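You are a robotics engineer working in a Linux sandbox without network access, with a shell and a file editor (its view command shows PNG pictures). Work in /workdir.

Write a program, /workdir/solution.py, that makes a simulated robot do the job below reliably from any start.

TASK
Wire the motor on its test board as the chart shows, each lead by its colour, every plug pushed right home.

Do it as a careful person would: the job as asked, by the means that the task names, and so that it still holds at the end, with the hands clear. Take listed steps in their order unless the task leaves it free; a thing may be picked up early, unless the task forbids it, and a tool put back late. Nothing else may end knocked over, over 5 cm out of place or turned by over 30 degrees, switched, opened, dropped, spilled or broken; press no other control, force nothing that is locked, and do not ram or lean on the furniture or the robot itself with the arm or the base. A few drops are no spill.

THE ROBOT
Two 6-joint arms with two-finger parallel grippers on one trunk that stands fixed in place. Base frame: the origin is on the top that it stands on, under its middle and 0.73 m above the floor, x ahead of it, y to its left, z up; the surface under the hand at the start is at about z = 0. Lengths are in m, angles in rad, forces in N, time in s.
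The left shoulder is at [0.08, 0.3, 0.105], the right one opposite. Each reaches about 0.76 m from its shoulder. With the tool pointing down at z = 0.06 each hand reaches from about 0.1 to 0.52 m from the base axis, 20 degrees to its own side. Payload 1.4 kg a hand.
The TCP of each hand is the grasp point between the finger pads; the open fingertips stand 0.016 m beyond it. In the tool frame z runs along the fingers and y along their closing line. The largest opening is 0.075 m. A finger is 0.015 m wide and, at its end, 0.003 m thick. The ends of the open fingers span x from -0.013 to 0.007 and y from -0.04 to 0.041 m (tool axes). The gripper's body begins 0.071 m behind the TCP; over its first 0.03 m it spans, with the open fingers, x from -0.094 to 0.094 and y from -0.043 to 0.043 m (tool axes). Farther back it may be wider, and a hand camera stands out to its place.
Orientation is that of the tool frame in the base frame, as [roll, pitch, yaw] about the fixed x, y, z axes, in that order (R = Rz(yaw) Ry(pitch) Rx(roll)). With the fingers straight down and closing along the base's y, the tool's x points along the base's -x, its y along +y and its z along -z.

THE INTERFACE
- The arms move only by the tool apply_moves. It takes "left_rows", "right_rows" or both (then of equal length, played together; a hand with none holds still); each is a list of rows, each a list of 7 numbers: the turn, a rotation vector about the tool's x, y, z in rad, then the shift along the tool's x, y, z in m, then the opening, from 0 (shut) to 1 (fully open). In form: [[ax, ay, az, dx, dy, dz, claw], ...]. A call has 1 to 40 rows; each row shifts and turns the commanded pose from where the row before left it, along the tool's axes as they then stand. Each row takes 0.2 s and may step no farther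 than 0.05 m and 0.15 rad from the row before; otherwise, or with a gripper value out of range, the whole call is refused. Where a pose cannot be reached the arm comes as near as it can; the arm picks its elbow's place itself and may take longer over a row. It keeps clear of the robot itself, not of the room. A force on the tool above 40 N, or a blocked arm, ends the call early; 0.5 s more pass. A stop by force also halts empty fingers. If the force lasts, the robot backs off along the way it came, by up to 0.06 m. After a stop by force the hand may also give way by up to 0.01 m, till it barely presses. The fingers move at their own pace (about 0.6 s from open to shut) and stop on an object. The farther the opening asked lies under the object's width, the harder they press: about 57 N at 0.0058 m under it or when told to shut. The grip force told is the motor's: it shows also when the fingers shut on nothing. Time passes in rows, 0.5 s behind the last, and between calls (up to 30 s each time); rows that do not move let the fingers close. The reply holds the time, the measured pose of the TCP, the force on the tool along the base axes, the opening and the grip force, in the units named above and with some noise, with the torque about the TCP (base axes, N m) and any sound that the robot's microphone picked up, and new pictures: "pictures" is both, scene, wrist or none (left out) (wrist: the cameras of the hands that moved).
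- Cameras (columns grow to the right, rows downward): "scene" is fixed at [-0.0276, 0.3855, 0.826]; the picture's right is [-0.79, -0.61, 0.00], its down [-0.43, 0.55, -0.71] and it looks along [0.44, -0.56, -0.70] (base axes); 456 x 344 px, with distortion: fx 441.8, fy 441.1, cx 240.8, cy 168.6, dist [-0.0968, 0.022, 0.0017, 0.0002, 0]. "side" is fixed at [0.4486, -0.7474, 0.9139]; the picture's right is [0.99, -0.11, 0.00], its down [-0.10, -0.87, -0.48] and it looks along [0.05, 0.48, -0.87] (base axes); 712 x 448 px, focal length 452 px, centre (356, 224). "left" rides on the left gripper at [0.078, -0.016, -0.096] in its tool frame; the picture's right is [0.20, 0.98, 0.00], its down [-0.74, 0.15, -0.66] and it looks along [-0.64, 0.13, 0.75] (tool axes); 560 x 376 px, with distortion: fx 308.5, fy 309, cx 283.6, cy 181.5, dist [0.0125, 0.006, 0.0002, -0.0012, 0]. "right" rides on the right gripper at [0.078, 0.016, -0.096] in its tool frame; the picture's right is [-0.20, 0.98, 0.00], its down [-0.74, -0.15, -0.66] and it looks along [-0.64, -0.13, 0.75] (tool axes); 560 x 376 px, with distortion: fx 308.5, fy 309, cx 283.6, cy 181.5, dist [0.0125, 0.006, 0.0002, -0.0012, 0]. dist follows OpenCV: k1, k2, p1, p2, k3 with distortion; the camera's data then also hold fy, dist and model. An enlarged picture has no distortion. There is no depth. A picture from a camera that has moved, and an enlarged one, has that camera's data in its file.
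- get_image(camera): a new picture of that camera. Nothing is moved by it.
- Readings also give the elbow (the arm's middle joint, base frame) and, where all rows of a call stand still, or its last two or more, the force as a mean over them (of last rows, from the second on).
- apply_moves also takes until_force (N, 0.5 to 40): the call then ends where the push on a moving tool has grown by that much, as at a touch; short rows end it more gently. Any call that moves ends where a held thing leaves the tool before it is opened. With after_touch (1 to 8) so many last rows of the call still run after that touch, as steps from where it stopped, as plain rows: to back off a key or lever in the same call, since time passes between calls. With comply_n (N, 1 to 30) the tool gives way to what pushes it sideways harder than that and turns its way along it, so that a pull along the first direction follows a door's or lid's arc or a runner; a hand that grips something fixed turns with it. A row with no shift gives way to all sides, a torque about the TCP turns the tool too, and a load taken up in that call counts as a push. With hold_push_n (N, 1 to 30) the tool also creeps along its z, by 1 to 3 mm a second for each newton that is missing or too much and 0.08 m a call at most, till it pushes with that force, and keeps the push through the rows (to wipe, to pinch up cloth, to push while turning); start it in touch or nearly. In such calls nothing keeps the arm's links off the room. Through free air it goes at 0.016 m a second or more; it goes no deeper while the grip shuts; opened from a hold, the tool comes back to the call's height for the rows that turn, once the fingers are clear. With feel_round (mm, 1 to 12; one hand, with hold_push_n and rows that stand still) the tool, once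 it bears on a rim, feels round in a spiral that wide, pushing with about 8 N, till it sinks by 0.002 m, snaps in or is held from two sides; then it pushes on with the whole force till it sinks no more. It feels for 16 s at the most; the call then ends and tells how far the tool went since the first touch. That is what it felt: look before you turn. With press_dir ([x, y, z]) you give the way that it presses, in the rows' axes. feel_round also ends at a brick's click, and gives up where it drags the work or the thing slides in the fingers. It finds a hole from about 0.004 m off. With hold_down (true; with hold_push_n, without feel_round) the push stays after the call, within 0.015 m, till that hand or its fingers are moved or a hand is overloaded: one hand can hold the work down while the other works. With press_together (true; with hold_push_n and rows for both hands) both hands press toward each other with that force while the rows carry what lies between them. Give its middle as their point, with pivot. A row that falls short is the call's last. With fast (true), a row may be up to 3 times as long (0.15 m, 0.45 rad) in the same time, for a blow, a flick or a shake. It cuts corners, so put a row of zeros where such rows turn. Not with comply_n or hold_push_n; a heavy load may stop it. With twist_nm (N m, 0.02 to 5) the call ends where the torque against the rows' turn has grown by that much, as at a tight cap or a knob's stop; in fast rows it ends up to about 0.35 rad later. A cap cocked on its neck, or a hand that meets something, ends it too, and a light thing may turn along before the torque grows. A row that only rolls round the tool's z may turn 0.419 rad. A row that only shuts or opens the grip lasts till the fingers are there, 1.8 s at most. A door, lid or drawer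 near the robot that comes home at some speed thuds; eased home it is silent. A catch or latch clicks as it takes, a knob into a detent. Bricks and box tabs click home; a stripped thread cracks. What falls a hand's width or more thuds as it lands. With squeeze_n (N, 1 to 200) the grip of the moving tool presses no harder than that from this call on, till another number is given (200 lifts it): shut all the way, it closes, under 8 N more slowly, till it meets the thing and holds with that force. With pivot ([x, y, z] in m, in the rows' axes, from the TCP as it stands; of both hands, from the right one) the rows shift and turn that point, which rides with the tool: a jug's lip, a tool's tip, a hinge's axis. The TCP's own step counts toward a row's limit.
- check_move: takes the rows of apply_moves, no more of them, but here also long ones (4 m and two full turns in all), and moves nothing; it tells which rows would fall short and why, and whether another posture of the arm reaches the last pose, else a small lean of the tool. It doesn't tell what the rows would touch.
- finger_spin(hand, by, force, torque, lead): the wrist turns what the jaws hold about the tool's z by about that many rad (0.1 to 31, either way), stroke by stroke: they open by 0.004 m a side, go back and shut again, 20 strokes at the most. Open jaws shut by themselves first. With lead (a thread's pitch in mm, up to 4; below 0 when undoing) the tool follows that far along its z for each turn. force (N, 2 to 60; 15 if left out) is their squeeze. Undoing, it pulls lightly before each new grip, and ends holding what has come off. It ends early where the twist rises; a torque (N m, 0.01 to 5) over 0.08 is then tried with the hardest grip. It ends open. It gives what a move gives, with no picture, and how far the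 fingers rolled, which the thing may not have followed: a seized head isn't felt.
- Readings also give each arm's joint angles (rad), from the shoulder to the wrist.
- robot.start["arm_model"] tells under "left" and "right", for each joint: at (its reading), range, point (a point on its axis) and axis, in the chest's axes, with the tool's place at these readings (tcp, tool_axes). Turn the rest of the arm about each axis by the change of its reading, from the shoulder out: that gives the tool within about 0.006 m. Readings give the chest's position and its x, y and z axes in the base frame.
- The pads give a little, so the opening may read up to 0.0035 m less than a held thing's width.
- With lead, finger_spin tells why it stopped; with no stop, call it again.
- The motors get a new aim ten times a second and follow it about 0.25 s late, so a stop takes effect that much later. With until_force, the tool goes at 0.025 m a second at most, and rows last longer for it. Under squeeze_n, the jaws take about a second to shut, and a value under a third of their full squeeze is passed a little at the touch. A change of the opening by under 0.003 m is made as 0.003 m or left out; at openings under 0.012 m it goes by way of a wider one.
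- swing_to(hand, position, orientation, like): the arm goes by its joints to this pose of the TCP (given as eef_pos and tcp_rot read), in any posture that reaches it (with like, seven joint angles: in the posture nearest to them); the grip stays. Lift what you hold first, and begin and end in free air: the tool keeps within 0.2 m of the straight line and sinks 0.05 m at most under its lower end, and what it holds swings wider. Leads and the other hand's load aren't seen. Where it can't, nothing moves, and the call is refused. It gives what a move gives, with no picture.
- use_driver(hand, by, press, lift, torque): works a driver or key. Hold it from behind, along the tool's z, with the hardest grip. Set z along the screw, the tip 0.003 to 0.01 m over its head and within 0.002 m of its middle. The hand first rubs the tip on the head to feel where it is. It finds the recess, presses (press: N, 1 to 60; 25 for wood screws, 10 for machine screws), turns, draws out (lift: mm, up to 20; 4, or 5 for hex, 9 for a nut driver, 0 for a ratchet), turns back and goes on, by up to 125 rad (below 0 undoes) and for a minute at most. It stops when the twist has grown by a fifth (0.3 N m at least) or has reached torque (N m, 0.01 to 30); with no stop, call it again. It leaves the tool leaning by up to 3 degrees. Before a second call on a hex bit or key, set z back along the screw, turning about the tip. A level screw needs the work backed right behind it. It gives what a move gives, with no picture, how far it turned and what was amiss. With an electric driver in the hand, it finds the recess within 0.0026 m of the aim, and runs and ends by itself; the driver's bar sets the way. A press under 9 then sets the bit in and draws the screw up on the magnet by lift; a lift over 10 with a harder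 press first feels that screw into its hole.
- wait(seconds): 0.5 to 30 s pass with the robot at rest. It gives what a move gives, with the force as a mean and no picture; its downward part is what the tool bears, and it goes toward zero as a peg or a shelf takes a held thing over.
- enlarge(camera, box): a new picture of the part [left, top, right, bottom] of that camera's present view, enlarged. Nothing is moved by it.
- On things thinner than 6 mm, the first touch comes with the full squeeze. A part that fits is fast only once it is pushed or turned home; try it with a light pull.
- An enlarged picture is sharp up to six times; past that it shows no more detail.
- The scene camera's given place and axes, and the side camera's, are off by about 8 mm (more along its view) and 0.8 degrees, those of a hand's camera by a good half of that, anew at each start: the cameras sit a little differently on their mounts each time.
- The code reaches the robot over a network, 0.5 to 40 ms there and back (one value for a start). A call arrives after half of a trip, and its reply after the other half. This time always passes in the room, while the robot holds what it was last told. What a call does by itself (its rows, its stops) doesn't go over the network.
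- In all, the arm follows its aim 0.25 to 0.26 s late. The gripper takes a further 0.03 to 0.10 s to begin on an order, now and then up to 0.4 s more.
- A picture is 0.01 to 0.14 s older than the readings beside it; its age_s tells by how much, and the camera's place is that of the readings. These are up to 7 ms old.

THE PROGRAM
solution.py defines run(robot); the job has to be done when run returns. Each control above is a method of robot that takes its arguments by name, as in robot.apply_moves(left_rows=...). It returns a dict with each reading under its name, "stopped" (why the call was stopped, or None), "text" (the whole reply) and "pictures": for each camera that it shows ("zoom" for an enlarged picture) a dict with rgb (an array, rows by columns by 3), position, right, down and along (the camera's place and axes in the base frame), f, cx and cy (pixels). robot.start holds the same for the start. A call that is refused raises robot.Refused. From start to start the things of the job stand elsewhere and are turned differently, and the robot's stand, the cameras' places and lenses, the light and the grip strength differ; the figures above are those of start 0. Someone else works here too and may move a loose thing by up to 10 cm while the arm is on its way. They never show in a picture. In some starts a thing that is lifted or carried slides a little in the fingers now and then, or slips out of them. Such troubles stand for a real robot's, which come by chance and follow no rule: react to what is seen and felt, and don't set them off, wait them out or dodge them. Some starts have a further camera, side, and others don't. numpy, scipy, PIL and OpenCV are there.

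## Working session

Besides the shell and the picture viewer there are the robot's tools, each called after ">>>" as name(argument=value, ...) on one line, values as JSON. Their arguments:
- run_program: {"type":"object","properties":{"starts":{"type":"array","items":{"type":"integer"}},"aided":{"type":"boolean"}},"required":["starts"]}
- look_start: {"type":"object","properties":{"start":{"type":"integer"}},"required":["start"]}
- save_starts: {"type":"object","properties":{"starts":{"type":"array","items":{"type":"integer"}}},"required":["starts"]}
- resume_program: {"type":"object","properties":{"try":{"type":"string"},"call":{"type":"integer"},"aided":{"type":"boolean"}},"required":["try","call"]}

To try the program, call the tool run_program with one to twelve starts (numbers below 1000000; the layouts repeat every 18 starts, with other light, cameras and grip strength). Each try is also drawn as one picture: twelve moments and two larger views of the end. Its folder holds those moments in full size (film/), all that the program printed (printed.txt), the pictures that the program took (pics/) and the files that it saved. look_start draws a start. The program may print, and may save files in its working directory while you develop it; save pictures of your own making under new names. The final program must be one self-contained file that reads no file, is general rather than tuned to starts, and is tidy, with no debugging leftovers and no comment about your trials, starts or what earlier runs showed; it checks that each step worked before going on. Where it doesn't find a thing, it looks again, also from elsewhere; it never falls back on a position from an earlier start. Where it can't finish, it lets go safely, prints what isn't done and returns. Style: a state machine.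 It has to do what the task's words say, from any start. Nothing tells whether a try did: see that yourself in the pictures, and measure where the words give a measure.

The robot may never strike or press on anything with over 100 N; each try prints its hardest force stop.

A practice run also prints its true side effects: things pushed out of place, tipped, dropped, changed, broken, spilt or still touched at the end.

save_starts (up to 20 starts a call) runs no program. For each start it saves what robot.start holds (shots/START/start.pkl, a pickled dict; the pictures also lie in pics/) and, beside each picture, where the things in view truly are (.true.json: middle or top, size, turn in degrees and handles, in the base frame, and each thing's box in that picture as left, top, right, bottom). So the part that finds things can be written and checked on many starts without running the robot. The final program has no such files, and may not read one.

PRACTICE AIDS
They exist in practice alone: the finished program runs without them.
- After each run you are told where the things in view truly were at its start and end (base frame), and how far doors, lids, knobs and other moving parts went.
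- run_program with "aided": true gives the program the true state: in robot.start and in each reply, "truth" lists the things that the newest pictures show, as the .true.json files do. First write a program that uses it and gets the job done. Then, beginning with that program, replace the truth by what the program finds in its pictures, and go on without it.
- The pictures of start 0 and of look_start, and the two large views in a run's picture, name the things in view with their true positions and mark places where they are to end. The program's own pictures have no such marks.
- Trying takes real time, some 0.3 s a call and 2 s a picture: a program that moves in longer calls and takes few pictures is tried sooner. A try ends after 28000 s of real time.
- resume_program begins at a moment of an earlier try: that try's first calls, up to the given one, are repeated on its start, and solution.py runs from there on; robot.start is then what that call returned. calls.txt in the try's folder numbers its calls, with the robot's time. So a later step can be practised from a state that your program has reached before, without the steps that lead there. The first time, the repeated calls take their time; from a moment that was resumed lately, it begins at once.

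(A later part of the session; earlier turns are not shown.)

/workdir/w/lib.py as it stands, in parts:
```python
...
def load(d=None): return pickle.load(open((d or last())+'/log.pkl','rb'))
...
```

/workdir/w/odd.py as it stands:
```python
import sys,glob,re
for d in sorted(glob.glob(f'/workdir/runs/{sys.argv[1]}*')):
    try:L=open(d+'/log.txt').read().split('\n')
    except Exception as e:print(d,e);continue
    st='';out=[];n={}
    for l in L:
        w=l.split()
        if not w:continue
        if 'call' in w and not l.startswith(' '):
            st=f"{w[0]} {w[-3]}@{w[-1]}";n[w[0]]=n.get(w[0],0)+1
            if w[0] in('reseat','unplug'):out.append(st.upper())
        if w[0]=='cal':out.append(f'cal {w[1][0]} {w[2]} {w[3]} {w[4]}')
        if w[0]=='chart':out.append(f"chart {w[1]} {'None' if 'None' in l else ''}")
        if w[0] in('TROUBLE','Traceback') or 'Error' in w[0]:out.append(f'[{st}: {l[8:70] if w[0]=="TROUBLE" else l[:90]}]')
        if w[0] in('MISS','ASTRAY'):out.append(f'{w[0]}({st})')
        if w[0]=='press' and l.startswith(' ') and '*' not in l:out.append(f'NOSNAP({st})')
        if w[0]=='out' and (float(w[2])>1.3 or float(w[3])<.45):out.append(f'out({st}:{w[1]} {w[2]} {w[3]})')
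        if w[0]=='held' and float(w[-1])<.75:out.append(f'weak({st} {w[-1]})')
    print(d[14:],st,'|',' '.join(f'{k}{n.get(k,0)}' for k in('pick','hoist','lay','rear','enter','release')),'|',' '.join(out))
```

```bash
cd /workdir; cat s/h_plans.py s/d_room.py; cat w/dev.py; cat w/ed2.py
```

```text
# ------------------------------------------------------------------- plans
GRIP_BACK, DEEP_GRIP, LEAD_REACH = .038, .033, .3
OPEN_TO_LOOK, OPEN_TO_PASS = .045, .028
WORK_ANGLE, STEEPEST_GRIP, UPRIGHT_ANGLE, WALL_HEIGHT = rad(29), rad(50), rad(12), .028
CAMERA_STALK = np.array([(.087, 0, -.106), (.06, 0, -.11)])


def held_plug(angle, ahead=GRIP_BACK):
    axis = np.array([np.sin(angle), 0, np.cos(angle)])
    return Plug(GRIP_POINT + ahead * axis, axis)


def plug_balls(plug):
    return np.c_[plug.at(np.array([.003, .023, .033, .043])), [.003, .007, .007, .007]]


def plug_solid(plug):
    middle = plug.at(MIDDLE)
    return solid(flat(*middle[:2], bearing(plug.axis)), (-.02, .028, 0, 0), middle[2] + .004, rounding=.005)


def camera_pose(arm, target, side, tilt, distance):
    """The tool's pose that has `target` in the picture a little above the fingertips."""
    R = attitude(side, tilt)
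    return frame(R, target - R @ (distance * unit([-.4, 0, .92]) + arm.mount[:3, 3]))


class Sight:
    """Spots that are to be seen, best from a `distance` and with the view at an `angle` to a `normal`, past some `screens`."""

    def __init__(self, spots, screens, distance, angle=0., normal=UP):
        self.spots, self.screens, self.distance, self.angle, self.normal = spots, np.array(screens), distance, angle, normal
        self.weights = np.ones(len(spots))

    def quality(self, arm, T, screened=True):
        """How well the hand's camera sees each spot when the tool has the pose T."""
        camera = T @ arm.mount
        uv, lines = arm.lens.project(ap(inv(camera), self.spots)), camera[:3, 3] - self.spots
        plain = arm.lens.holds(uv, 30) & ~np.isnan(arm.lens.sample(uv[None])[0, :, 0])
        if screened:
            along = self.spots + np.multiply.outer(np.linspace(.06, .8, 15), lines)
            plain &= distances(self.screens, along.reshape(-1, 3)).reshape(15, -1).min(0) > 0
        far, askew = np.linalg.norm(lines, axis=1) / self.distance - 1, np.arccos(np.clip(unit(lines) @ self.normal, -1, 1)) - self.angle
        return plain * np.exp(-(far / .6) ** 2 - (askew / .9) ** 2)

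    def vantage(self, arm, solids, used):
        """Joint angles for the look that shows the most, away from the eyes already `used`; None if there are none."""
        def worth(q, screened=True):
            T = arm.pose(q)
            apart = min([np.linalg.norm(ap(T, arm.mount[:3, 3]) - eye) for eye in used] + [.12])
            return self.weights @ self.quality(arm, T, screened) * (.04 + apart) / (12 + np.linalg.norm(q - arm.q))

        rng, options = np.random.default_rng(len(used)), []
        for spot in rng.choice(self.spots, 1500, p=self.weights / self.weights.sum()):
            target = spot + rng.normal(0, .12 * self.distance, 3)
            T = camera_pose(arm, target, bearing(arm.base - target) + rng.uniform(-2, 2), rng.uniform(-.7, .9), self.distance * rng.uniform(.7, 1.5))
            options.append(arm.reach(T, .08) if T[2, 3] > .09 else None)
        options = sorted((q for q in options if q is not None), key=partial(worth, screened=False), reverse=True)
        return max(islice((q for q in options if arm.room(q, solids, OPEN_TO_LOOK) > .025), 20), key=worth, default=None)


class Grasp:
    """A way to take a lying plug: its pin toward the camera (+1) or away (-1), and the tool's skew, roll and tilt."""

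    def __init__(self, way, skew, roll, tilt):
        self.way, self.skew, self.roll, self.tilt = way, rad(skew), rad(roll), rad(tilt)
        self.square = abs(roll) <= 15 and abs(skew) <= 12 and abs(tilt) <= 35
        self.cost = 1.5 * abs(roll) + .7 * abs(tilt + 5) + 1.2 * abs(skew) + 35 * (way < 0) + 15 * (tilt > 15) + 70 * (not self.square)
        self.gap = OPEN_TO_PASS + .03 * abs(self.skew)

    def pose(self, plug):
        along = bearing(plug.axis) + self.skew
        R = rotv(heading(along) * self.roll) @ attitude(along + np.pi * (self.way < 0), self.tilt)
        return frame(R, plug.at(GRIP_BACK) - R @ GRIP_POINT)


GRASPS = sorted((Grasp(way, skew, roll, tilt) for way in (1, -1) for skew in range(-36, 37, 12) for roll in range(-40, 41, 5)
                 for tilt in range(-35, 46, 5)), key=lambda grasp: grasp.cost)


def plan_grasp(arm, plug, solids, failed=()):
    """The best way for this arm to take a lying plug, unlike the tool poses that have `failed`, and its cost; or None."""
    least, enough = (-.003, 0) if plug.at(GRIP_BACK)[2] > .02 else (.002, .009)
    best = (None, np.inf)
    for grasp in GRASPS:
        if grasp.cost >= best[1]:
            break
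        T = grasp.pose(plug)
        q = arm.reach(T, .05)
        if q is not None and arm.reach(shifted(T, -.03 * T[:3, 2])) is not None:
            room = arm.room(q, solids, grasp.gap, -.02)
            alike = sum(np.linalg.norm(D[:3, 3]) < .02 and np.linalg.norm(logr(D[:3, :3])) < rad(20) for D in (inv(T) @ F for F in failed))
            if room > least:
                best = min(best, (grasp, grasp.cost + 12000 * max(enough - room, 0) + 30 * alike), key=lambda option: option[1])
    return best


class Rearing:
    """Turning a held plug about its tip, which rests at `spot` on a wall that lies ahead along `toward`.

    The plug's lean from the vertical goes from `lean` to UPRIGHT_ANGLE, the tool's tilt from `tilt` to `last_tilt`."""

    def __init__(self, spot, toward, held, angle, steepest):
        self.spot, self.toward, self.last_tilt = spot, toward, angle - UPRIGHT_ANGLE
        self.length = (held.tip - GRIP_POINT) @ held.axis - PIN_RADIUS
        self.lean = min(grip_angle(held) - self.last_tilt, steepest)
        self.tilt = grip_angle(held) - self.lean

    def pose(self, lean, tilt):
        """The hand rises a little faster than the arc, so that the tip slides up the wall and does not jam."""
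        R, rise = attitude(bearing(self.toward), tilt), .006 * (self.lean - lean)
        return frame(R, self.spot + rise * UP + self.length * (UP * np.cos(lean) - self.toward * np.sin(lean)) - R @ GRIP_POINT)

    def poses(self):
        return [self.pose(lean, self.tilt) for lean in (self.lean, min(self.lean, rad(35)))] + [self.pose(UPRIGHT_ANGLE, self.last_tilt)]


def hook_risk(T, cables):
    """How near the hand's camera comes to the cables, whose loops would catch on its stalk; 0 if it stays well away."""
    return max(1 - distances(cables, ap(T, CAMERA_STALK)).min() / .07, 0) ** 2


def plan_rearing(arm, held, angle, B, solids, cables, anchor):
    """The best place on a block's outer wall for rearing the held plug to a grip `angle`, in reach of the lead's `anchor`; or None."""
    sites = [(x, y, turn) for x, turn, block in ((BLOCKS[0][0], 0, BLOCKS[0]), (BLOCKS[2][1], np.pi, BLOCKS[2]))
             for y in np.arange(block[2] + .016, block[3] - .015, .011)]
    sites += [(x, block[2], np.pi / 2) for block in BLOCKS for x in np.arange(block[0] + .016, block[1] - .015, .012)]
    options, here = [], arm.T[:3, 3]
    for x, y, turn in sites:
        spot = ap(B, [x, y, WALL_HEIGHT] - PIN_RADIUS * heading(turn))
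        if anchor is not None and np.linalg.norm(spot - anchor) > LEAD_REACH - .05:
            continue
        zones = cables if anchor is None else np.r_[cables, [post(np.eye(4), anchor + .06 * unit(spot - anchor), .008, .16)]]
        for skew, steepest in product(rad([0, -13, 13, -26, 26]), rad([66, 72])):
            rearing = Rearing(spot, B[:3, :3] @ heading(turn + skew), held, angle, steepest)
            poses = rearing.poses()
            cost = .25 * np.linalg.norm(spot - here) + .6 * skew ** 2 + .3 * steepest + max(hook_risk(T, zones) for T in poses)
            cost += 1.5 * max(ap(inv(B) @ poses[-1], CAMERA_STALK[0])[1], -.085) + 3 * max(.24 - np.linalg.norm((poses[0][:3, 3] - arm.base)[:2]), 0)
            options.append((cost, rearing))
    best = (np.inf, None)
    for cost, rearing in sorted(options, key=lambda option: option[0]):
        if cost > best[0]:
            break
        way = [arm.reach(T, .06) for T in rearing.poses()]
        if all(q is not None for q in way):
            room = min(arm.room(q, solids, laden=False) for q in way)
            if room > .001:
                best = min(best, (cost + 8 * max(.008 - room, 0), rearing), key=lambda option: option[0])
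    return best[1]


def plugging_pose(held, hole, up, side):
    """The tool's pose that has the held plug along `up` with its tip at `hole`, and the camera toward the bearing `side`."""
    R = attitude(side, grip_angle(held))
    R = rotv(np.cross(R @ held.axis, -up)) @ R
    return frame(R, hole - R @ held.tip)


def plan_plugging(arm, held, hole, solids, cables):
    """The cost of putting the held plug into a socket, endless if it is held too much askew for that, and the camera's bearing."""
    best = (np.inf, None)
    for turn in rad(np.arange(-100, 101, 10)):
        side = bearing(arm.base - hole) + turn
        poses = [plugging_pose(held, hole + height * UP, UP, side) for height in (.03, -PIN_LENGTH)]
        way = [arm.reach(T, margin) for T, margin in zip(poses, (.04, .07))]
        if all(q is not None for q in way):
            bend = arm.bend(way[1], held.tip, -28 * UP)
            balls, count = arm.balls(way[1] + bend, 0)
            room = min(arm.room(way[1], solids, OPEN_TO_PASS, laden=False), arm.own_room(balls[:count]))
            cost = .7 * abs(turn) + 100 * max(.015 - room, 0) + 2 * np.linalg.norm(bend[3:]) + 4 * hook_risk(poses[1], cables)
            if room > .001 and cost < best[0] and (Q_LOW < way[1] + bend).all() and (way[1] + bend < Q_HIGH).all():
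                best = (cost, side)
    return best


# ---------------------------------------------------------------- the room
CHART_SIZE, CHART_LEAN = (.42, .3), rad(30)
CHART_FACE = twist([0, 0, .005, np.pi / 2 - CHART_LEAN, 0, 0])
FINGER = np.array([(.002, .002, .012, .004), (-.004, .004, -.002, .008), (-.003, .008, -.022, .011), (-.024, .006, -.025, .008),
                   (-.008, .014, -.05, .015), (-.034, .008, -.035, .009), (-.045, .01, -.045, .012), (-.075, .012, -.06, .015)])
PALM = np.array([(x, y, -.088, .02) for x in (-.075, -.045, -.01) for y in (-.025, .025)] +
                [(-.044, 0, -.125, .035), (-.044, 0, -.17, .035), (.035, 0, -.125, .012), (.06, 0, -.11, .014)])


def solid(T, box, top, bottom=0., rounding=0.):
    """An upright box in the frame T, with its sides swollen by `rounding`."""
    low, high = np.array([box[0], box[2], bottom]), np.array([box[1], box[3], top])
    return np.r_[inv(T @ frame(p=(low + high) / 2))[:3].ravel(), (high - low) / 2, rounding]


def post(T, at, radius, top):
    return solid(T, (at[0], at[0], at[1], at[1]), top, rounding=radius)


def cube(at, half):
    return solid(frame(p=at), (-half, half, -half, half), half, -half)


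def board_solids(B):
    return [solid(B, PLATE, .018), solid(B, MAINS, .047), solid(B, (-.048, .06, .03, .11), .097), solid(B, (-.072, -.04, .065, .075), .062),
            post(B, (.125, .067), .017, .087)] + [solid(B, block, TOP) for block in BLOCKS]


def chart_solids(C):
    half = CHART_SIZE[0] / 2
    return [solid(C @ CHART_FACE, (-half, half, 0, CHART_SIZE[1]), 0, -.01), solid(C, (-half, half, 0, .195), .008),
            solid(C, (-half + .03, half - .03, .08, .195), .14)]


def distances(solids, P):
    """From each point to the nearest solid."""
    M = solids[:, :12].reshape(-1, 3, 4)
    d = np.maximum(np.abs(M[:, :, :3] @ P.T + M[:, :, 3:]) - solids[:, 12:15, None], 0)
    return np.hypot(np.maximum(np.hypot(d[:, 0], d[:, 1]) - solids[:, 15:], 0), d[:, 2]).min(0, initial=np.inf)


def cast(eye, rays, solids):
    """Where rays that point downward meet the solids or the table."""
    P = eye + 0 * rays
    for _ in range(50):
        P = P + rays * np.minimum(distances(solids, P), P[:, 2] / -rays[:, 2])[:, None]
    return P


def fingers(gap):
    """Balls (place and radius) that stand for the two fingers, tip first."""
    one = FINGER + [0, gap / 2, 0, 0]
    return np.stack([one, one * [1, -1, 1, 1]], 1).reshape(-1, 4)


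# ======================= DEV ONLY
import pickle,time,traceback,re
STOP=7;LIMIT=2500;CALLS=[];AIMS=[]
np.set_printoptions(precision=3,suppress=True,linewidth=190)
LOG=open('log.txt','w');REC=[];LAST=[None];TROUBLES=[];FILM=[0]
def P(*a): print(*a,file=LOG,flush=True)
def save(): pickle.dump(REC,open('log.pkl','wb'));pickle.dump((CALLS,AIMS),open('calls.pkl','wb'))
_send=Arm.send
def _send2(self,*a,**k):
    r=_send(self,*a,**k);self.aim is None or AIMS.append((self.robot.calls,self.aim.copy(),self.read.copy(),self.spring.copy(),self.lag.copy()));return r
Arm.send=_send2
def slim(v):
    d=dict(v.__dict__);d['mask']=np.isnan(v.rgb[...,0]);d['whole']=v.whole.astype('u1');del d['rgb'];return d
_look=Arm.look
def _look2(self,*a,**k):
    LAST[0]=_look(self,*a,**k);return LAST[0]
Arm.look=_look2
def keep(tag,job,**k):
    a=job.arm;REC.append(dict(tag=tag,v=slim(LAST[0]),mount=a.mount,T=a.T,span=a.span,B=job.B,C=job.C,colour=getattr(job,'colour',None),socket=getattr(job,'socket',None),seated=dict(job.seated),hand=a.hand,**k))
def film(job,half=.48):
    r=job.robot;cam='side' if 'side' in r.start['pictures'] and job.worker.hand=='right' else 'scene'
    v=View(r.start['pictures'][cam]);pt=ap(job.B,[0,0,.05]);u,w=v.pixels(pt);h=min(v.f[0]*half/np.linalg.norm(pt-v.T[:3,3]),v.size[0]/2);H=h*2/3
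    u=np.clip(u,h,v.size[0]-h);w=np.clip(w,H,v.size[1]-H)
    im=np.asarray(r.enlarge(camera=cam,box=[int(u-h),int(w-H),int(u+h),int(w+H)])['pictures']['zoom']['rgb']).astype('u1')
    import sys
    REC.append(dict(tag='film',im=im,text=f"{FILM[0]} {sys._getframe(1).f_code.co_name} {getattr(job,'socket','')}"));FILM[0]+=1
class Counted:
    def __init__(s,r): s.r=r;s.calls=0;s.start=r.start;s.Refused=r.Refused
    def __getattr__(s,n):
        f=getattr(s.r,n)
        def g(**k):
            s.calls+=1;r=f(**k)
            if n not in('get_image','enlarge','check_move'):
                odd=[l for l in r['text'].split('\n') if l.split(':')[0] not in r]
                CALLS.append((s.calls,n,{a:(len(b) if 'rows' in a else b) for a,b in k.items()},odd,{a:b for a,b in r.items() if a not in('text','pictures')}))
            return r
        return g
_run=run
def run(robot):
    try:_run(Counted(robot))
    except Exception:P(traceback.format_exc())
    finally:P('cpu',time.process_time());save()
A='../s/e_arm.py';H='../s/h_plans.py';J='../s/i_job.py';G='../s/g_plugs.py'
def S(f,a,b):
    t=open(f).read();assert t.count(a)==1,(f,t.count(a),a[:70]);open(f,'w').write(t.replace(a,b))
def Bt(f,a,b,new):
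    t=open(f).read();assert t.count(a)==1,(f,t.count(a),a[:70]);i=t.index(a);k=t.index(b,i+1);open(f,'w').write(t[:i]+new+t[k:])
```

```bash
cd /workdir; cat s/a_geo.py s/e_arm.py
```

```text
from contextlib import suppress
from functools import partial
from itertools import islice, product

import numpy as np
import cv2
from scipy import ndimage as ndi
from scipy.optimize import least_squares
from scipy.spatial.transform import Rotation as Rot

UP = np.array([0., 0., 1.])
rad, deg = np.radians, np.degrees


# ---------------------------------------------------------------- geometry
def rotv(v):
    return cv2.Rodrigues(np.asarray(v, float))[0]


def logr(R):
    return Rot.from_matrix(R).as_rotvec()


def frame(R=np.eye(3), p=(0, 0, 0)):
    T = np.eye(4)
    T[:3, :3], T[:3, 3] = R, p
    return T


def twist(x):
    return frame(rotv(x[3:6]), x[:3])


def flat(x, y, yaw, z=0.):
    return twist([x, y, z, 0, 0, yaw])


def inv(T):
    return frame(T[:3, :3].T, -T[:3, :3].T @ T[:3, 3])


def ap(T, P):
    return np.asarray(P) @ T[:3, :3].T + T[:3, 3]


def shifted(T, d):
    return frame(T[:3, :3], T[:3, 3] + d)


def unit(v):
    return np.asarray(v, float) / np.linalg.norm(v, axis=-1, keepdims=True)


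def heading(a):
    return np.array([np.cos(a), np.sin(a), 0.])


def bearing(v):
    return np.arctan2(v[1], v[0])


def wrap(a):
    return (a + np.pi) % (2 * np.pi) - np.pi


def ramp(x, a, b):
    return np.clip((x - a) / (b - a), 0, 1)


def attitude(side, tilt):
    """Tool axes with the camera toward the bearing `side`, leant by `tilt` so that the camera sinks."""
    return rotv(UP * (side + np.pi)) @ rotv([0, -tilt, 0]) @ np.diag([-1., 1., -1.])


# -------------------------------------------------------------- kinematics
SHOULDER, UPPER, FORE, WRIST = (.02, .105), .264, (.245, .06), .074
FLANGE = frame([[0, 0, 1], [0, 1, 0], [-1, 0, 0]], (.1663, 0, -.044))
LINKS = np.array([(0, 0, 0), (SHOULDER[0], 0, SHOULDER[1]), (0, 0, UPPER), (FORE[0], 0, FORE[1]), (WRIST, 0, 0), (0, 0, 0)])
AXES = np.eye(3)[[2, 1, 1, 1, 2, 0]]
Q_LOW = np.array([-2.58, -1.535, -1.535, -1.535, -1.535, -2.059])
Q_HIGH = np.array([2.58, 2.059, 1.483, 1.535, 1.535, 2.059])
ELBOW_STRAIGHT = -.9
STIFFNESS = np.array([80., 80., 80., 15., 10., 10.])


def chain(base, q):
    """Tool pose, joint places and joint axes at the joint angles q."""
    R, p, places, axes = np.eye(3), np.array(base, float), [], []
    for link, axis, angle in zip(LINKS, AXES, q):
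        p = p + R @ link
        places.append(p)
        axes.append(R @ axis)
        R = R @ rotv(axis * angle)
    return frame(R, p) @ FLANGE, np.array(places), np.array(axes)


def solve(base, T):
    """Joint angles for a tool pose, and the room left to the nearest limit (below 0: out of reach)."""
    x, z = T[:3, 0], T[:3, 2]
    w = T[:3, 3] - base - FLANGE[0, 3] * z + FLANGE[2, 3] * x
    yaw = bearing(w)
    out, left = heading(yaw), heading(yaw + np.pi / 2)
    side, pitch = np.arcsin(np.clip(z @ left, -1, 1)), np.arctan2(-z[2], z @ out)
    r = w @ out - WRIST * np.cos(pitch) - SHOULDER[0]
    h = w[2] + WRIST * np.sin(pitch) - SHOULDER[1]
    fore, span = np.hypot(*FORE), np.hypot(r, h)
    bend = np.arccos(np.clip((span ** 2 - UPPER ** 2 - fore ** 2) / (2 * UPPER * fore), -1, 1))
    shoulder = np.arctan2(r, h) - np.arctan2(fore * np.sin(bend), UPPER + fore * np.cos(bend))
    elbow = bend - np.arctan2(*FORE)
    normal = out * np.sin(pitch) + UP * np.cos(pitch)
    roll = np.arctan2(x @ np.cross(normal, z), -x @ normal)
    q = np.array([yaw, shoulder, elbow, wrap(pitch - shoulder - elbow), side, roll])
    return q, min((q - Q_LOW).min(), (Q_HIGH - q).min(), 10 * (UPPER + fore - span))


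# ----------------------------------------------------------------- the arm
class Trouble(Exception):
    """A step did not work out."""


class Stopped(Trouble):
    """The robot ended a move early."""


BASE_RADIUS, BASE_TOP = .06, .17
FULL_GAP, FINGERTIP = .075, np.array([.0055, .0018, .016])
MASSES = np.array([1.1, .7, .45, .37, .9])
SAG = np.array([0, .0035, .002, .007, .02, 0])
FRICTION = np.array([[-.004, -.018, -.014, -.011, -.013, -.011], [.005, .012, .01, .013, .013, .013]])
JERKINESS = np.array([.0012, .004, .003, .0025, .002, .002])
SUBSETS = np.array([[k >> j & 1 for j in range(6)] for k in range(1, 64)], bool)


def weight_torques(q):
    T, P, axes = chain(np.zeros(3), q)
    centres = np.array([(P[1] + P[2]) / 2, .3 * P[2] + .7 * P[3], (P[3] + P[4]) / 2, P[4], ap(T, [-.04, 0, -.11])])
    borne = np.triu(np.ones((6, 5)), -1) * MASSES * 9.8
    levers = borne @ centres - borne.sum(1)[:, None] * P
    return axes[:, 1] * levers[:, 0] - axes[:, 0] * levers[:, 1]


def explore(ends, clear):
    """A way between two sets of joint angles, from two trees of `clear` steps that grow toward each other; or None."""
    def nearest(tree, q):
        return min(tree, key=lambda way: np.linalg.norm(way[-1] - q))

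    rng, trees = np.random.default_rng(0), [[[q]] for q in ends]
    low, high = np.maximum(np.minimum(*ends) - .6, [*Q_LOW[:2], ELBOW_STRAIGHT, *Q_LOW[3:]]), np.minimum(np.maximum(*ends) + .6, Q_HIGH)
    for k in range(1200):
        aim = rng.uniform(low + .1, high - .1)
        way = nearest(trees[k % 2], aim)
        q = way[-1] + unit(aim - way[-1]) * min(np.linalg.norm(aim - way[-1]), rng.uniform(.1, .5))
        if clear(way[-1], q):
            trees[k % 2].append([*way, q])
            back = nearest(trees[1 - k % 2], q)
            if clear(q, back[-1]):
                way = [*way, q, *back[::-1]][::1 - 2 * (k % 2)]
                for i in range(len(way)):
                    del way[i + 1:max((j for j in range(i + 2, len(way)) if clear(way[i], way[j])), default=0)]
                return way
    return None


class Arm:
    """One arm. Its q and T are the true ones as far as calibration knows them; `read` and `aim` are the motors'."""

    def __init__(self, robot, hand):
        self.robot, self.hand = robot, hand
        self.base = np.array([.06, .3 if hand == 'left' else -.3, 0.])
        self.offset, self.sag, self.lag, self.spring = np.zeros(6), SAG, FRICTION.copy(), np.zeros(6)
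        self.note(robot.start)
        self.lens = View(robot.start['pictures'][hand])
        self.given_mount = inv(self.read_pose) @ self.lens.T
        self.mount, self.aim, self.gap, self.load = self.given_mount, None, self.span, np.zeros((0, 4))
        self.screen(self.lens, .015, .006)

    def note(self, reply):
        self.reply = reply
        self.read_pose = frame(Rot.from_euler('xyz', reply[self.hand + '_tcp_rot']).as_matrix(), reply[self.hand + '_eef_pos'])
        self.read = solve(self.base, self.read_pose)[0]
        self.span, self.squeeze = reply[self.hand + '_finger_gap'], reply[self.hand + '_gripper_force']

    def error(self, q):
        return self.offset + self.sag * weight_torques(q)

    @property
    def q(self):
        return self.read + self.error(self.read + self.offset)

    @property
    def T(self):
        return self.pose(self.q)

    def pose(self, q):
        return chain(self.base, q)[0]

    def reach(self, T, margin=.04):
        """Joint angles for a tool pose, or None."""
        q = solve(self.base, T)[0]
        motors = q - self.error(q) if q[2] > ELBOW_STRAIGHT else q + 9
        return q if min((motors - Q_LOW).min(), (Q_HIGH - motors).min()) > margin else None

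    def lean(self, T, point=np.zeros(3)):
        """Joint angles that bring a point of the tool where T has it, leaning outward as little as need be."""
        at = ap(T, point)
        for tilt in rad(np.arange(0, 110, 3)):
            R = rotv(heading(bearing(at - self.base) - np.pi / 2) * tilt) @ T[:3, :3]
            q = self.reach(frame(R, at - R @ point))
            if q is not None and abs(wrap(q[0] - bearing(at - self.base))) < 1.2:
                return q
        return None

    @property
    def eye(self):
        return ap(self.T, self.mount[:3, 3])

    def look(self, at=None, width=.09):
        """A picture of the hand's camera, enlarged round the point `at` of the tool if one is given."""
        if at is None:
            view = View(self.robot.get_image(camera=self.hand)['pictures'][self.hand])
        else:
            P = ap(inv(self.mount), at)
            if not self.lens.holds(self.lens.project(P), -20):
                raise Trouble('what is to be looked at is out of sight')
            half = self.lens.size / self.lens.size[0] * self.lens.f[0] * width / P[2] / 2
            half *= min(1, (self.lens.size / half).min() / 2)
            middle = np.clip(self.lens.project(P), half, self.lens.size - half)
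            view = View(self.robot.enlarge(camera=self.hand, box=np.r_[middle - half, middle + half].astype(int).tolist())['pictures']['zoom'])
        view.T = self.T @ self.mount
        self.screen(view, self.span)
        return view

    def screen(self, view, gap, margin=0.):
        """Blank the hand in a picture of its own camera."""
        balls = np.r_[fingers(gap), PALM[:6]] + [0, 0, 0, margin]
        balls[:, :3] = ap(inv(self.mount), balls[:, :3])
        view.hide([balls[:-6:2], balls[1:-6:2], balls[-6:]])

    # ---- motion
    def anchor(self):
        """Make the commanded pose the one that the arm has now."""
        self.aim, self.spring = self.read.copy(), np.zeros(6)
        place, turn = self.read_pose[:3, 3], Rot.from_matrix(self.read_pose[:3, :3]).as_euler('xyz')
        with suppress(self.robot.Refused):
            self.note(self.robot.swing_to(hand=self.hand, position=place.tolist(), orientation=turn.tolist()))

    def send(self, aims, pace=1., rest=2, **options):
        """Command the motors through these joint angles."""
        if self.aim is None:
            self.anchor()
        rows, claw = [], float(np.clip(self.gap / FULL_GAP, 0, 1))
        for aim in np.clip(np.reshape(aims, (-1, 6)), Q_LOW + .002, Q_HIGH - .002):
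            count = 1
            while True:
                poses = [self.pose(q) for q in np.linspace(self.aim, aim, count + 1)]
                steps = np.array([[*logr(d[:3, :3]), *d[:3, 3], claw] for d in (inv(a) @ b for a, b in zip(poses, poses[1:]))])
                excess = max(np.linalg.norm(steps[:, :3], axis=1).max() / .12, np.linalg.norm(steps[:, 3:6], axis=1).max() / .035) / pace
                if excess <= 1:
                    break
                count = max(count + 1, int(count * excess))
            rows, self.aim = rows + steps.tolist(), aim
        rows += [[0.] * 6 + [claw]] * rest
        heard, astray = '', False
        for i in range(0, len(rows), 40):
            call = {self.hand + '_rows': rows[i:i + 40]}
            try:
                astray |= len(aims) > 0 and 'fall short' in self.robot.check_move(**call)['text']
                if astray: P('  why', self.robot.check_move(**call)['text'][:200])  #D
                self.note(self.robot.apply_moves(**call, **options))
            except self.robot.Refused as why:
                self.aim = None
                raise Trouble(f'a move was refused: {why}')
            heard += self.reply['text']
            if self.reply['stopped']:
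                self.aim = None
                raise Stopped(f'a move was stopped: {self.reply["stopped"]}')
        if astray:
            P('  ASTRAY', self.robot.calls)  #D
            self.aim = None
        return heard

    def bend(self, q, point, force):
        """How far the motors' aim must lie ahead for a point of the tool to push with a force."""
        T, places, axes = chain(self.base, q)
        return np.cross(axes, ap(T, point) - places) @ force / STIFFNESS

    def follow(self, way, push=None, point=np.zeros(3), **options):
        """Go through joint angles, with each motor's aim ahead by as much as its friction holds it back.

        `push` gives for each of them a force that the arm's springs are to put on `point` of the tool."""
        if self.aim is None:
            self.anchor()
        start = at = self.read
        aims, lead, sense = [], self.aim - at - self.spring, np.zeros(6)
        lead = np.clip(lead, self.lag[0] - .015, self.lag[1] + .015)
        for q, force in zip(way, np.broadcast_to(np.zeros(3) if push is None else push, (len(way), 3))):
            step = q - self.error(q) - at
            sense = np.where(np.abs(step) > .001, np.sign(step), sense)
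            ahead = np.where(sense > 0, self.lag[1], np.where(sense < 0, self.lag[0], lead))
            ahead = np.where((np.abs(step) < .015) & (sense * lead > sense * ahead), lead, ahead)
            aims += [at + ahead + self.spring] * bool(np.abs(ahead - lead).max() > .01)
            self.spring = self.bend(q, point, force)
            at, lead = at + step, ahead
            aims.append(at + lead + self.spring)
        heard = self.send(aims, **options)
        if push is None and self.aim is not None:
            behind = self.aim - self.read
            if (behind < FRICTION[0] - .02).any() or (behind > FRICTION[1] + .02).any():
                self.aim = None
            else:
                behind = np.clip(behind, FRICTION - .012, FRICTION + .012)
                self.lag += .3 * (behind - self.lag) * [sense < 0, sense > 0] * (np.abs(self.read - start) > .01)
        return heard

    def miss(self, T, point, lever):
        now = self.T
        return np.r_[ap(T, point) - ap(now, point), lever * logr(T[:3, :3] @ now[:3, :3].T)]

    def settle(self, T, point, within=.001, lever=.04, upright=1., tries=8):
        """Bring a point of the tool where T has it, by those joints that can be trusted with the step."""
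        weights = np.array([1, 1, upright, 1, 1, 1])
        for _ in range(tries):
            miss = weights * self.miss(T, point, lever)
            if np.linalg.norm(miss) < within:
                break
            now, places, axes = chain(self.base, self.q)
            J = weights[:, None] * np.r_[np.cross(axes, ap(now, point) - places).T, lever * axes.T]
            steps = np.linalg.pinv(J * SUBSETS[:, None], 1e-3) @ miss
            risk = ((steps @ J.T - miss) ** 2).sum(1) + SUBSETS @ (JERKINESS ** 2 * (J ** 2).sum(0))
            self.follow([self.q + steps[risk.argmin()]], rest=1)
        return np.linalg.norm(weights * self.miss(T, point, lever))

    def line(self, T, point=np.zeros(3), step=.015):
        """Joint angles along the straight way of a point of the tool to the pose T, as far as it is in reach."""
        now = self.T
        a, b, turn = ap(now, point), ap(T, point), logr(T[:3, :3] @ now[:3, :3].T)
        way = [self.q]
        for t in np.linspace(0, 1, 2 + int(np.linalg.norm(b - a) / step + np.linalg.norm(turn) / .2))[1:]:
            R = rotv(t * turn) @ now[:3, :3]
            q = self.lean(frame(R, a + t * (b - a) - R @ point), point)
            if q is not None and np.abs(q - way[-1]).max() < .5:
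                way.append(q)
        return way[1:]

    def grip(self, gap, force=200):
        self.gap = gap
        self.send([], rest=5, squeeze_n=force)

    # ---- keeping clear
    def balls(self, q, gap, laden=True):
        """Balls that stand for fingers, load, hand and links, and how many of them ride with the tool."""
        T, P, axes = chain(self.base, q)
        tool = np.r_[fingers(gap), self.load[:None if laden else 0], PALM, [(.087, self.mount[1, 3], -.106, .018)]]
        elbow = P[2] + rotv(axes[2] * (q[1] + q[2])) @ UP * FORE[1]
        links = np.r_[[P[4] + .07 * axes[4], P[4], P[3]], np.linspace(P[3], elbow, 5)[1:], np.linspace(P[2], P[1], 4)[:2]]
        return np.r_[np.c_[ap(T, tool[:, :3]), tool[:, 3]], np.c_[links, np.full(len(links), .042)]], len(tool)

    def own_room(self, balls):
        """The least clearance of some balls from the arm's own base."""
        P = balls[:, :3] - self.base
        return (np.hypot(np.maximum(np.hypot(P[:, 0], P[:, 1]) - BASE_RADIUS, 0), np.maximum(P[:, 2] - BASE_TOP, 0)) - balls[:, 3]).min()

    def room(self, q, solids, gap=None, floor=0., laden=True):
        """The least clearance of the arm from the solids, the table and its own base. Fingertips may come down to `floor`."""
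        balls, count = self.balls(q, max(self.gap, self.span) if gap is None else gap, laden)
        above = balls[:, 2] - np.where(np.arange(len(balls)) < 8, floor, 0)
        return min((np.minimum(distances(solids, balls[:, :3]), above) - balls[:, 3]).min(), self.own_room(balls[:count]))

    def route(self, goal, solids, margin=.015, floor=.01, leash=None):
        """A short way to the joint angles `goal` that keeps clear of the solids and within the `leash` (a place and a length)."""
        ends = [self.q, goal]
        least = [self.room(q, solids, floor=floor) - .003 for q in ends]
        spots = [self.pose(q)[:3, 3] for q in ends]
        slack = leash and max(leash[1], *np.linalg.norm(spots - leash[0], axis=1) + .015)

        def clear(a, b, widening):
            for t in np.random.default_rng(0).permutation(np.linspace(0, 1, 3 + int(np.abs(b - a).max() / .035))):
                q = a + t * (b - a)
                at = self.pose(q)[:3, 3]
                need = min(margin, *(room + widening * np.linalg.norm(at - spot) for room, spot in zip(least, spots)))
                if self.room(q, solids, floor=floor) < need or leash and np.linalg.norm(at - leash[0]) > slack:
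                    return False
            return True

        def length(way):
            marks = np.array([ap(self.pose(q), [(0, 0, 0), (.08, 0, -.1), (-.04, 0, -.2)]) for q in way])
            return np.linalg.norm(np.diff(marks, axis=0), axis=2).sum()

        def exits(q, widening):
            T = self.pose(q)
            home = unit((self.base - T[:3, 3]) * [1, 1, 0])
            stops = [self.lean(shifted(T, d * way)) for d in (.03, .07, .12, .18) for way in (UP, -T[:3, 2], UP + home)]
            stops += [self.lean(shifted(T, .1 * way + .05 * UP)) for way in (np.cross(UP, home), np.cross(home, UP), -home)]
            return [[]] + [[stop] for stop in stops if stop is not None and clear(q, stop, widening)]

        for widening in (.15, .02):
            if clear(*ends, widening):
                return [goal]
            first, last = (exits(q, widening) for q in ends)
            folded = [[(ends[0][0] + goal[0]) / 2, -.4, .35, 1.1, 0, (ends[0][5] + goal[5]) / 2]]
            for way in sorted((np.array([ends[0], *a, *middle, *b, goal]) for a in first for b in last for middle in ([], folded)), key=length):
                if all(clear(a, b, widening) for a, b in zip(way, way[1:])):
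                    return list(way[1:])
        for widening in (.05, 0, -.05):
            way = explore(ends, partial(clear, widening=widening))
            if way:
                return way[1:]
        raise Trouble('no clear way')
```

```bash
cd /workdir/w; cat t25.py; cat lib.py | head -40; python3 - <<'E'
import pickle
L=pickle.load(open('layouts.pkl','rb'))
print(type(L))
k=list(L)[0] if isinstance(L,dict) else 0
print(L[k])
E
sed -n 1,30p ../s/c_board.py
```

```text
import glob,re,pickle,sys,numpy as np
exec(open('lib.py').read())
L=pickle.load(open('layouts.pkl','rb'));rows=[]
for d in sorted(sum((glob.glob(f'../runs/{r}*') for r in sys.argv[1:]),[])):
    s=int(d.split('start')[1]);B=L[s%18][0];base=min((ap(inv(B),[.06,y,0]) for y in(.3,-.3)),key=np.linalg.norm)
    try:T=open(d+'/log.txt').read().split('\n')
    except:continue
    spot=None
    for l in T:
        w=l.replace('[',' ').replace(']',' ').split()
        if l.startswith('hoist'):sock=w[2]
        if l.startswith('  spot'):spot=np.array(w[1:3],float)
        if spot is not None and (l.startswith('  plan ') or 'out of reach' in l or 'no loose' in l):
            if l.startswith('  plan '):
                p=np.array(w[2:4],float);h=np.array(SOCKETS[sock]);rows.append((sock,s,f'spot {spot} at {p} dist {np.linalg.norm(p-h):.2f} dir {w[5]} line {deg(bearing(p-h)):.0f} way {w[7]} cost {w[-1]} {d[8:11]}'))
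            else:rows.append((sock,s,f'spot {spot} {l[8:40]} {d[8:11]}'))
            spot=None
for r in sorted(set(rows)):print(*r)
import glob,pickle,json,sys,os,time
sys.path.insert(0,'/workdir/w')
for f in sorted(glob.glob('/workdir/s/*.py')):exec(compile(open(f).read(),f,'exec'))
from mont import tile
np.set_printoptions(precision=4,suppress=True,linewidth=170)
def truth(s,name):
    out=[]
    for f in glob.glob(f'/workdir/shots/{s}/pics/*.true.json'):
        for t in json.load(open(f))['things']:
            if t['name']==name and all(t['centre']!=o['centre'] for o in out):out.append(t)
    return out
def bgr(v): return np.ascontiguousarray(np.clip(np.nan_to_num(v.rgb if hasattr(v,'rgb') else v),0,255)[...,::-1].astype('u1'))
def dots(im,uv,c,r=1):
    for u in np.reshape(uv,(-1,2)):
        if np.abs(u).max()<3000:cv2.circle(im,tuple((u*16).astype(int)),r*16,c,-1,cv2.LINE_AA,4)
def show(ims,cols,s=1,name='/workdir/w/a.png'):
    cv2.imwrite(name,tile([cv2.resize(i,None,fx=s,fy=s,interpolation=cv2.INTER_AREA if s<1 else cv2.INTER_CUBIC) for i in ims],cols))
def fat(d):
    v=View.__new__(View);v.__dict__.update(d);v.whole=d['whole'].astype('f4');v.rgb=np.where(d['mask'][...,None],np.float32(np.nan),v.whole);return v
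def last(): return sorted(glob.glob('/workdir/runs/*'))[-1]
def load(d=None): return pickle.load(open((d or last())+'/log.pkl','rb'))
def label(im,t): cv2.putText(im,str(t),(4,18),0,.6,(0,255,255),2);return im
<class 'dict'>
(array([[ 0.68199836,  0.7313537 ,  0.        ,  0.353     ],
       [-0.7313537 ,  0.68199836,  0.        , -0.159     ],
       [ 0.        ,  0.        ,  1.        ,  0.        ],
       [ 0.        ,  0.        ,  0.        ,  1.        ]]), array([[ 0.8090251 ,  0.5877741 ,  0.        ,  0.42091271],
       [-0.5877741 ,  0.8090251 ,  0.        ,  0.0027772 ],
       [ 0.        ,  0.        ,  1.        ,  0.        ],
       [ 0.        ,  0.        ,  0.        ,  1.        ]]))


# --------------------------------------------------------------- the board
# Its own axes: x from the supply block to the capacitor's block, y from the sockets to the motor.
TOP, DISC = .05, .008
SOCKETS = dict(L=(-.1090, .0097), N=(-.1090, -.0354), PE=(-.1090, -.0805), U1=(-.0377, -.0354), U2=(-.0377, -.0805),
               E=(.0069, -.0805), Z1=(.0516, -.0354), Z2=(.0516, -.0805), C1=(.1258, -.0354), C2=(.1258, -.0805))
BLOCKS = [(-.1561, -.0863, -.1054, .0449), (-.0608, .0742, -.1054, .0047), (.0977, .1544, -.1054, .0047)]
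PLATE, MAINS = (-.165, .165, -.115, .115), (-.146, -.097, .062, .102)
HOLES = np.array([(x, y, TOP) for x, y in SOCKETS.values()])


def inside(P, box, margin=0.):
    return (P[..., 0] > box[0] - margin) & (P[..., 0] < box[1] + margin) & (P[..., 1] > box[2] - margin) & (P[..., 1] < box[3] + margin)


def search_board(view, step=.004):
    """The board's rough pose from its white blocks, yellow box and dark plate, and how well they match."""
    G = grid(-.15, .95, -.8, .8, step, TOP)
    top = view.sample(view.pixels(G), cv2.GaussianBlur(view.rgb, (0, 0), .7))
    bright = np.nan_to_num(top).min(-1)
    maps = [(likeness(top, 'white') * ramp(bright, 70, 130)).astype(np.float32), likeness(top, 'yellow'), likeness(top, 'wood')]
    T = grid(-.22, .2201, -.22, .2201, step, 0)
    best = (0, None)
    for yaw in rad(np.arange(0, 360, 4)):
        P = T @ rotv(UP * yaw)
        blocks = sum(inside(P, b) for b in BLOCKS) > 0
        rim = ~blocks & (sum(inside(P, b, .03) for b in BLOCKS) > 0)
        box, plate = inside(P, MAINS), inside(P, PLATE) & ~blocks
        masks = blocks / blocks.sum() - rim / rim.sum(), .4 * box / box.sum(), .6 * plate / plate.sum() - .6 * blocks / blocks.sum()
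```

```bash
cd /workdir/w; python3 odd.py 043 | cut -c1-220 | head -120
```

```text
043_start1 finish None@1593 | pick17 hoist6 lay6 rear17 enter11 release10 | cal l 8 0.68 True chart 0.88  [enter E@684: the plug lies across the fingers] [rear PE@852: a move was stopped: stopped in row 4 (left hand): th
043_start10 finish None@2124 | pick11 hoist12 lay2 rear11 enter18 release17 | cal l 8 0.85 True chart 0.84  NOSNAP(press U2@377) [plan PE@722: the green plug is out of reach] [plan PE@726: the green plug is out of reach]
043_start11 finish None@1416 | pick13 hoist5 lay2 rear13 enter12 release12 | cal l 8 0.59 True chart 0.78  [rear PE@716: a move was stopped: stopped in row 8 (left hand): the held thi] MISS(enter C2@1204) out(release Z2@
043_start17 finish None@2407 | pick12 hoist9 lay1 rear11 enter19 release15 | cal l 9 0.85 True chart 0.87  [approach L@204: the plug is not where it was] NOSNAP(press U2@435) ASTRAY(press N@591) ASTRAY(press N@591) [plan
```

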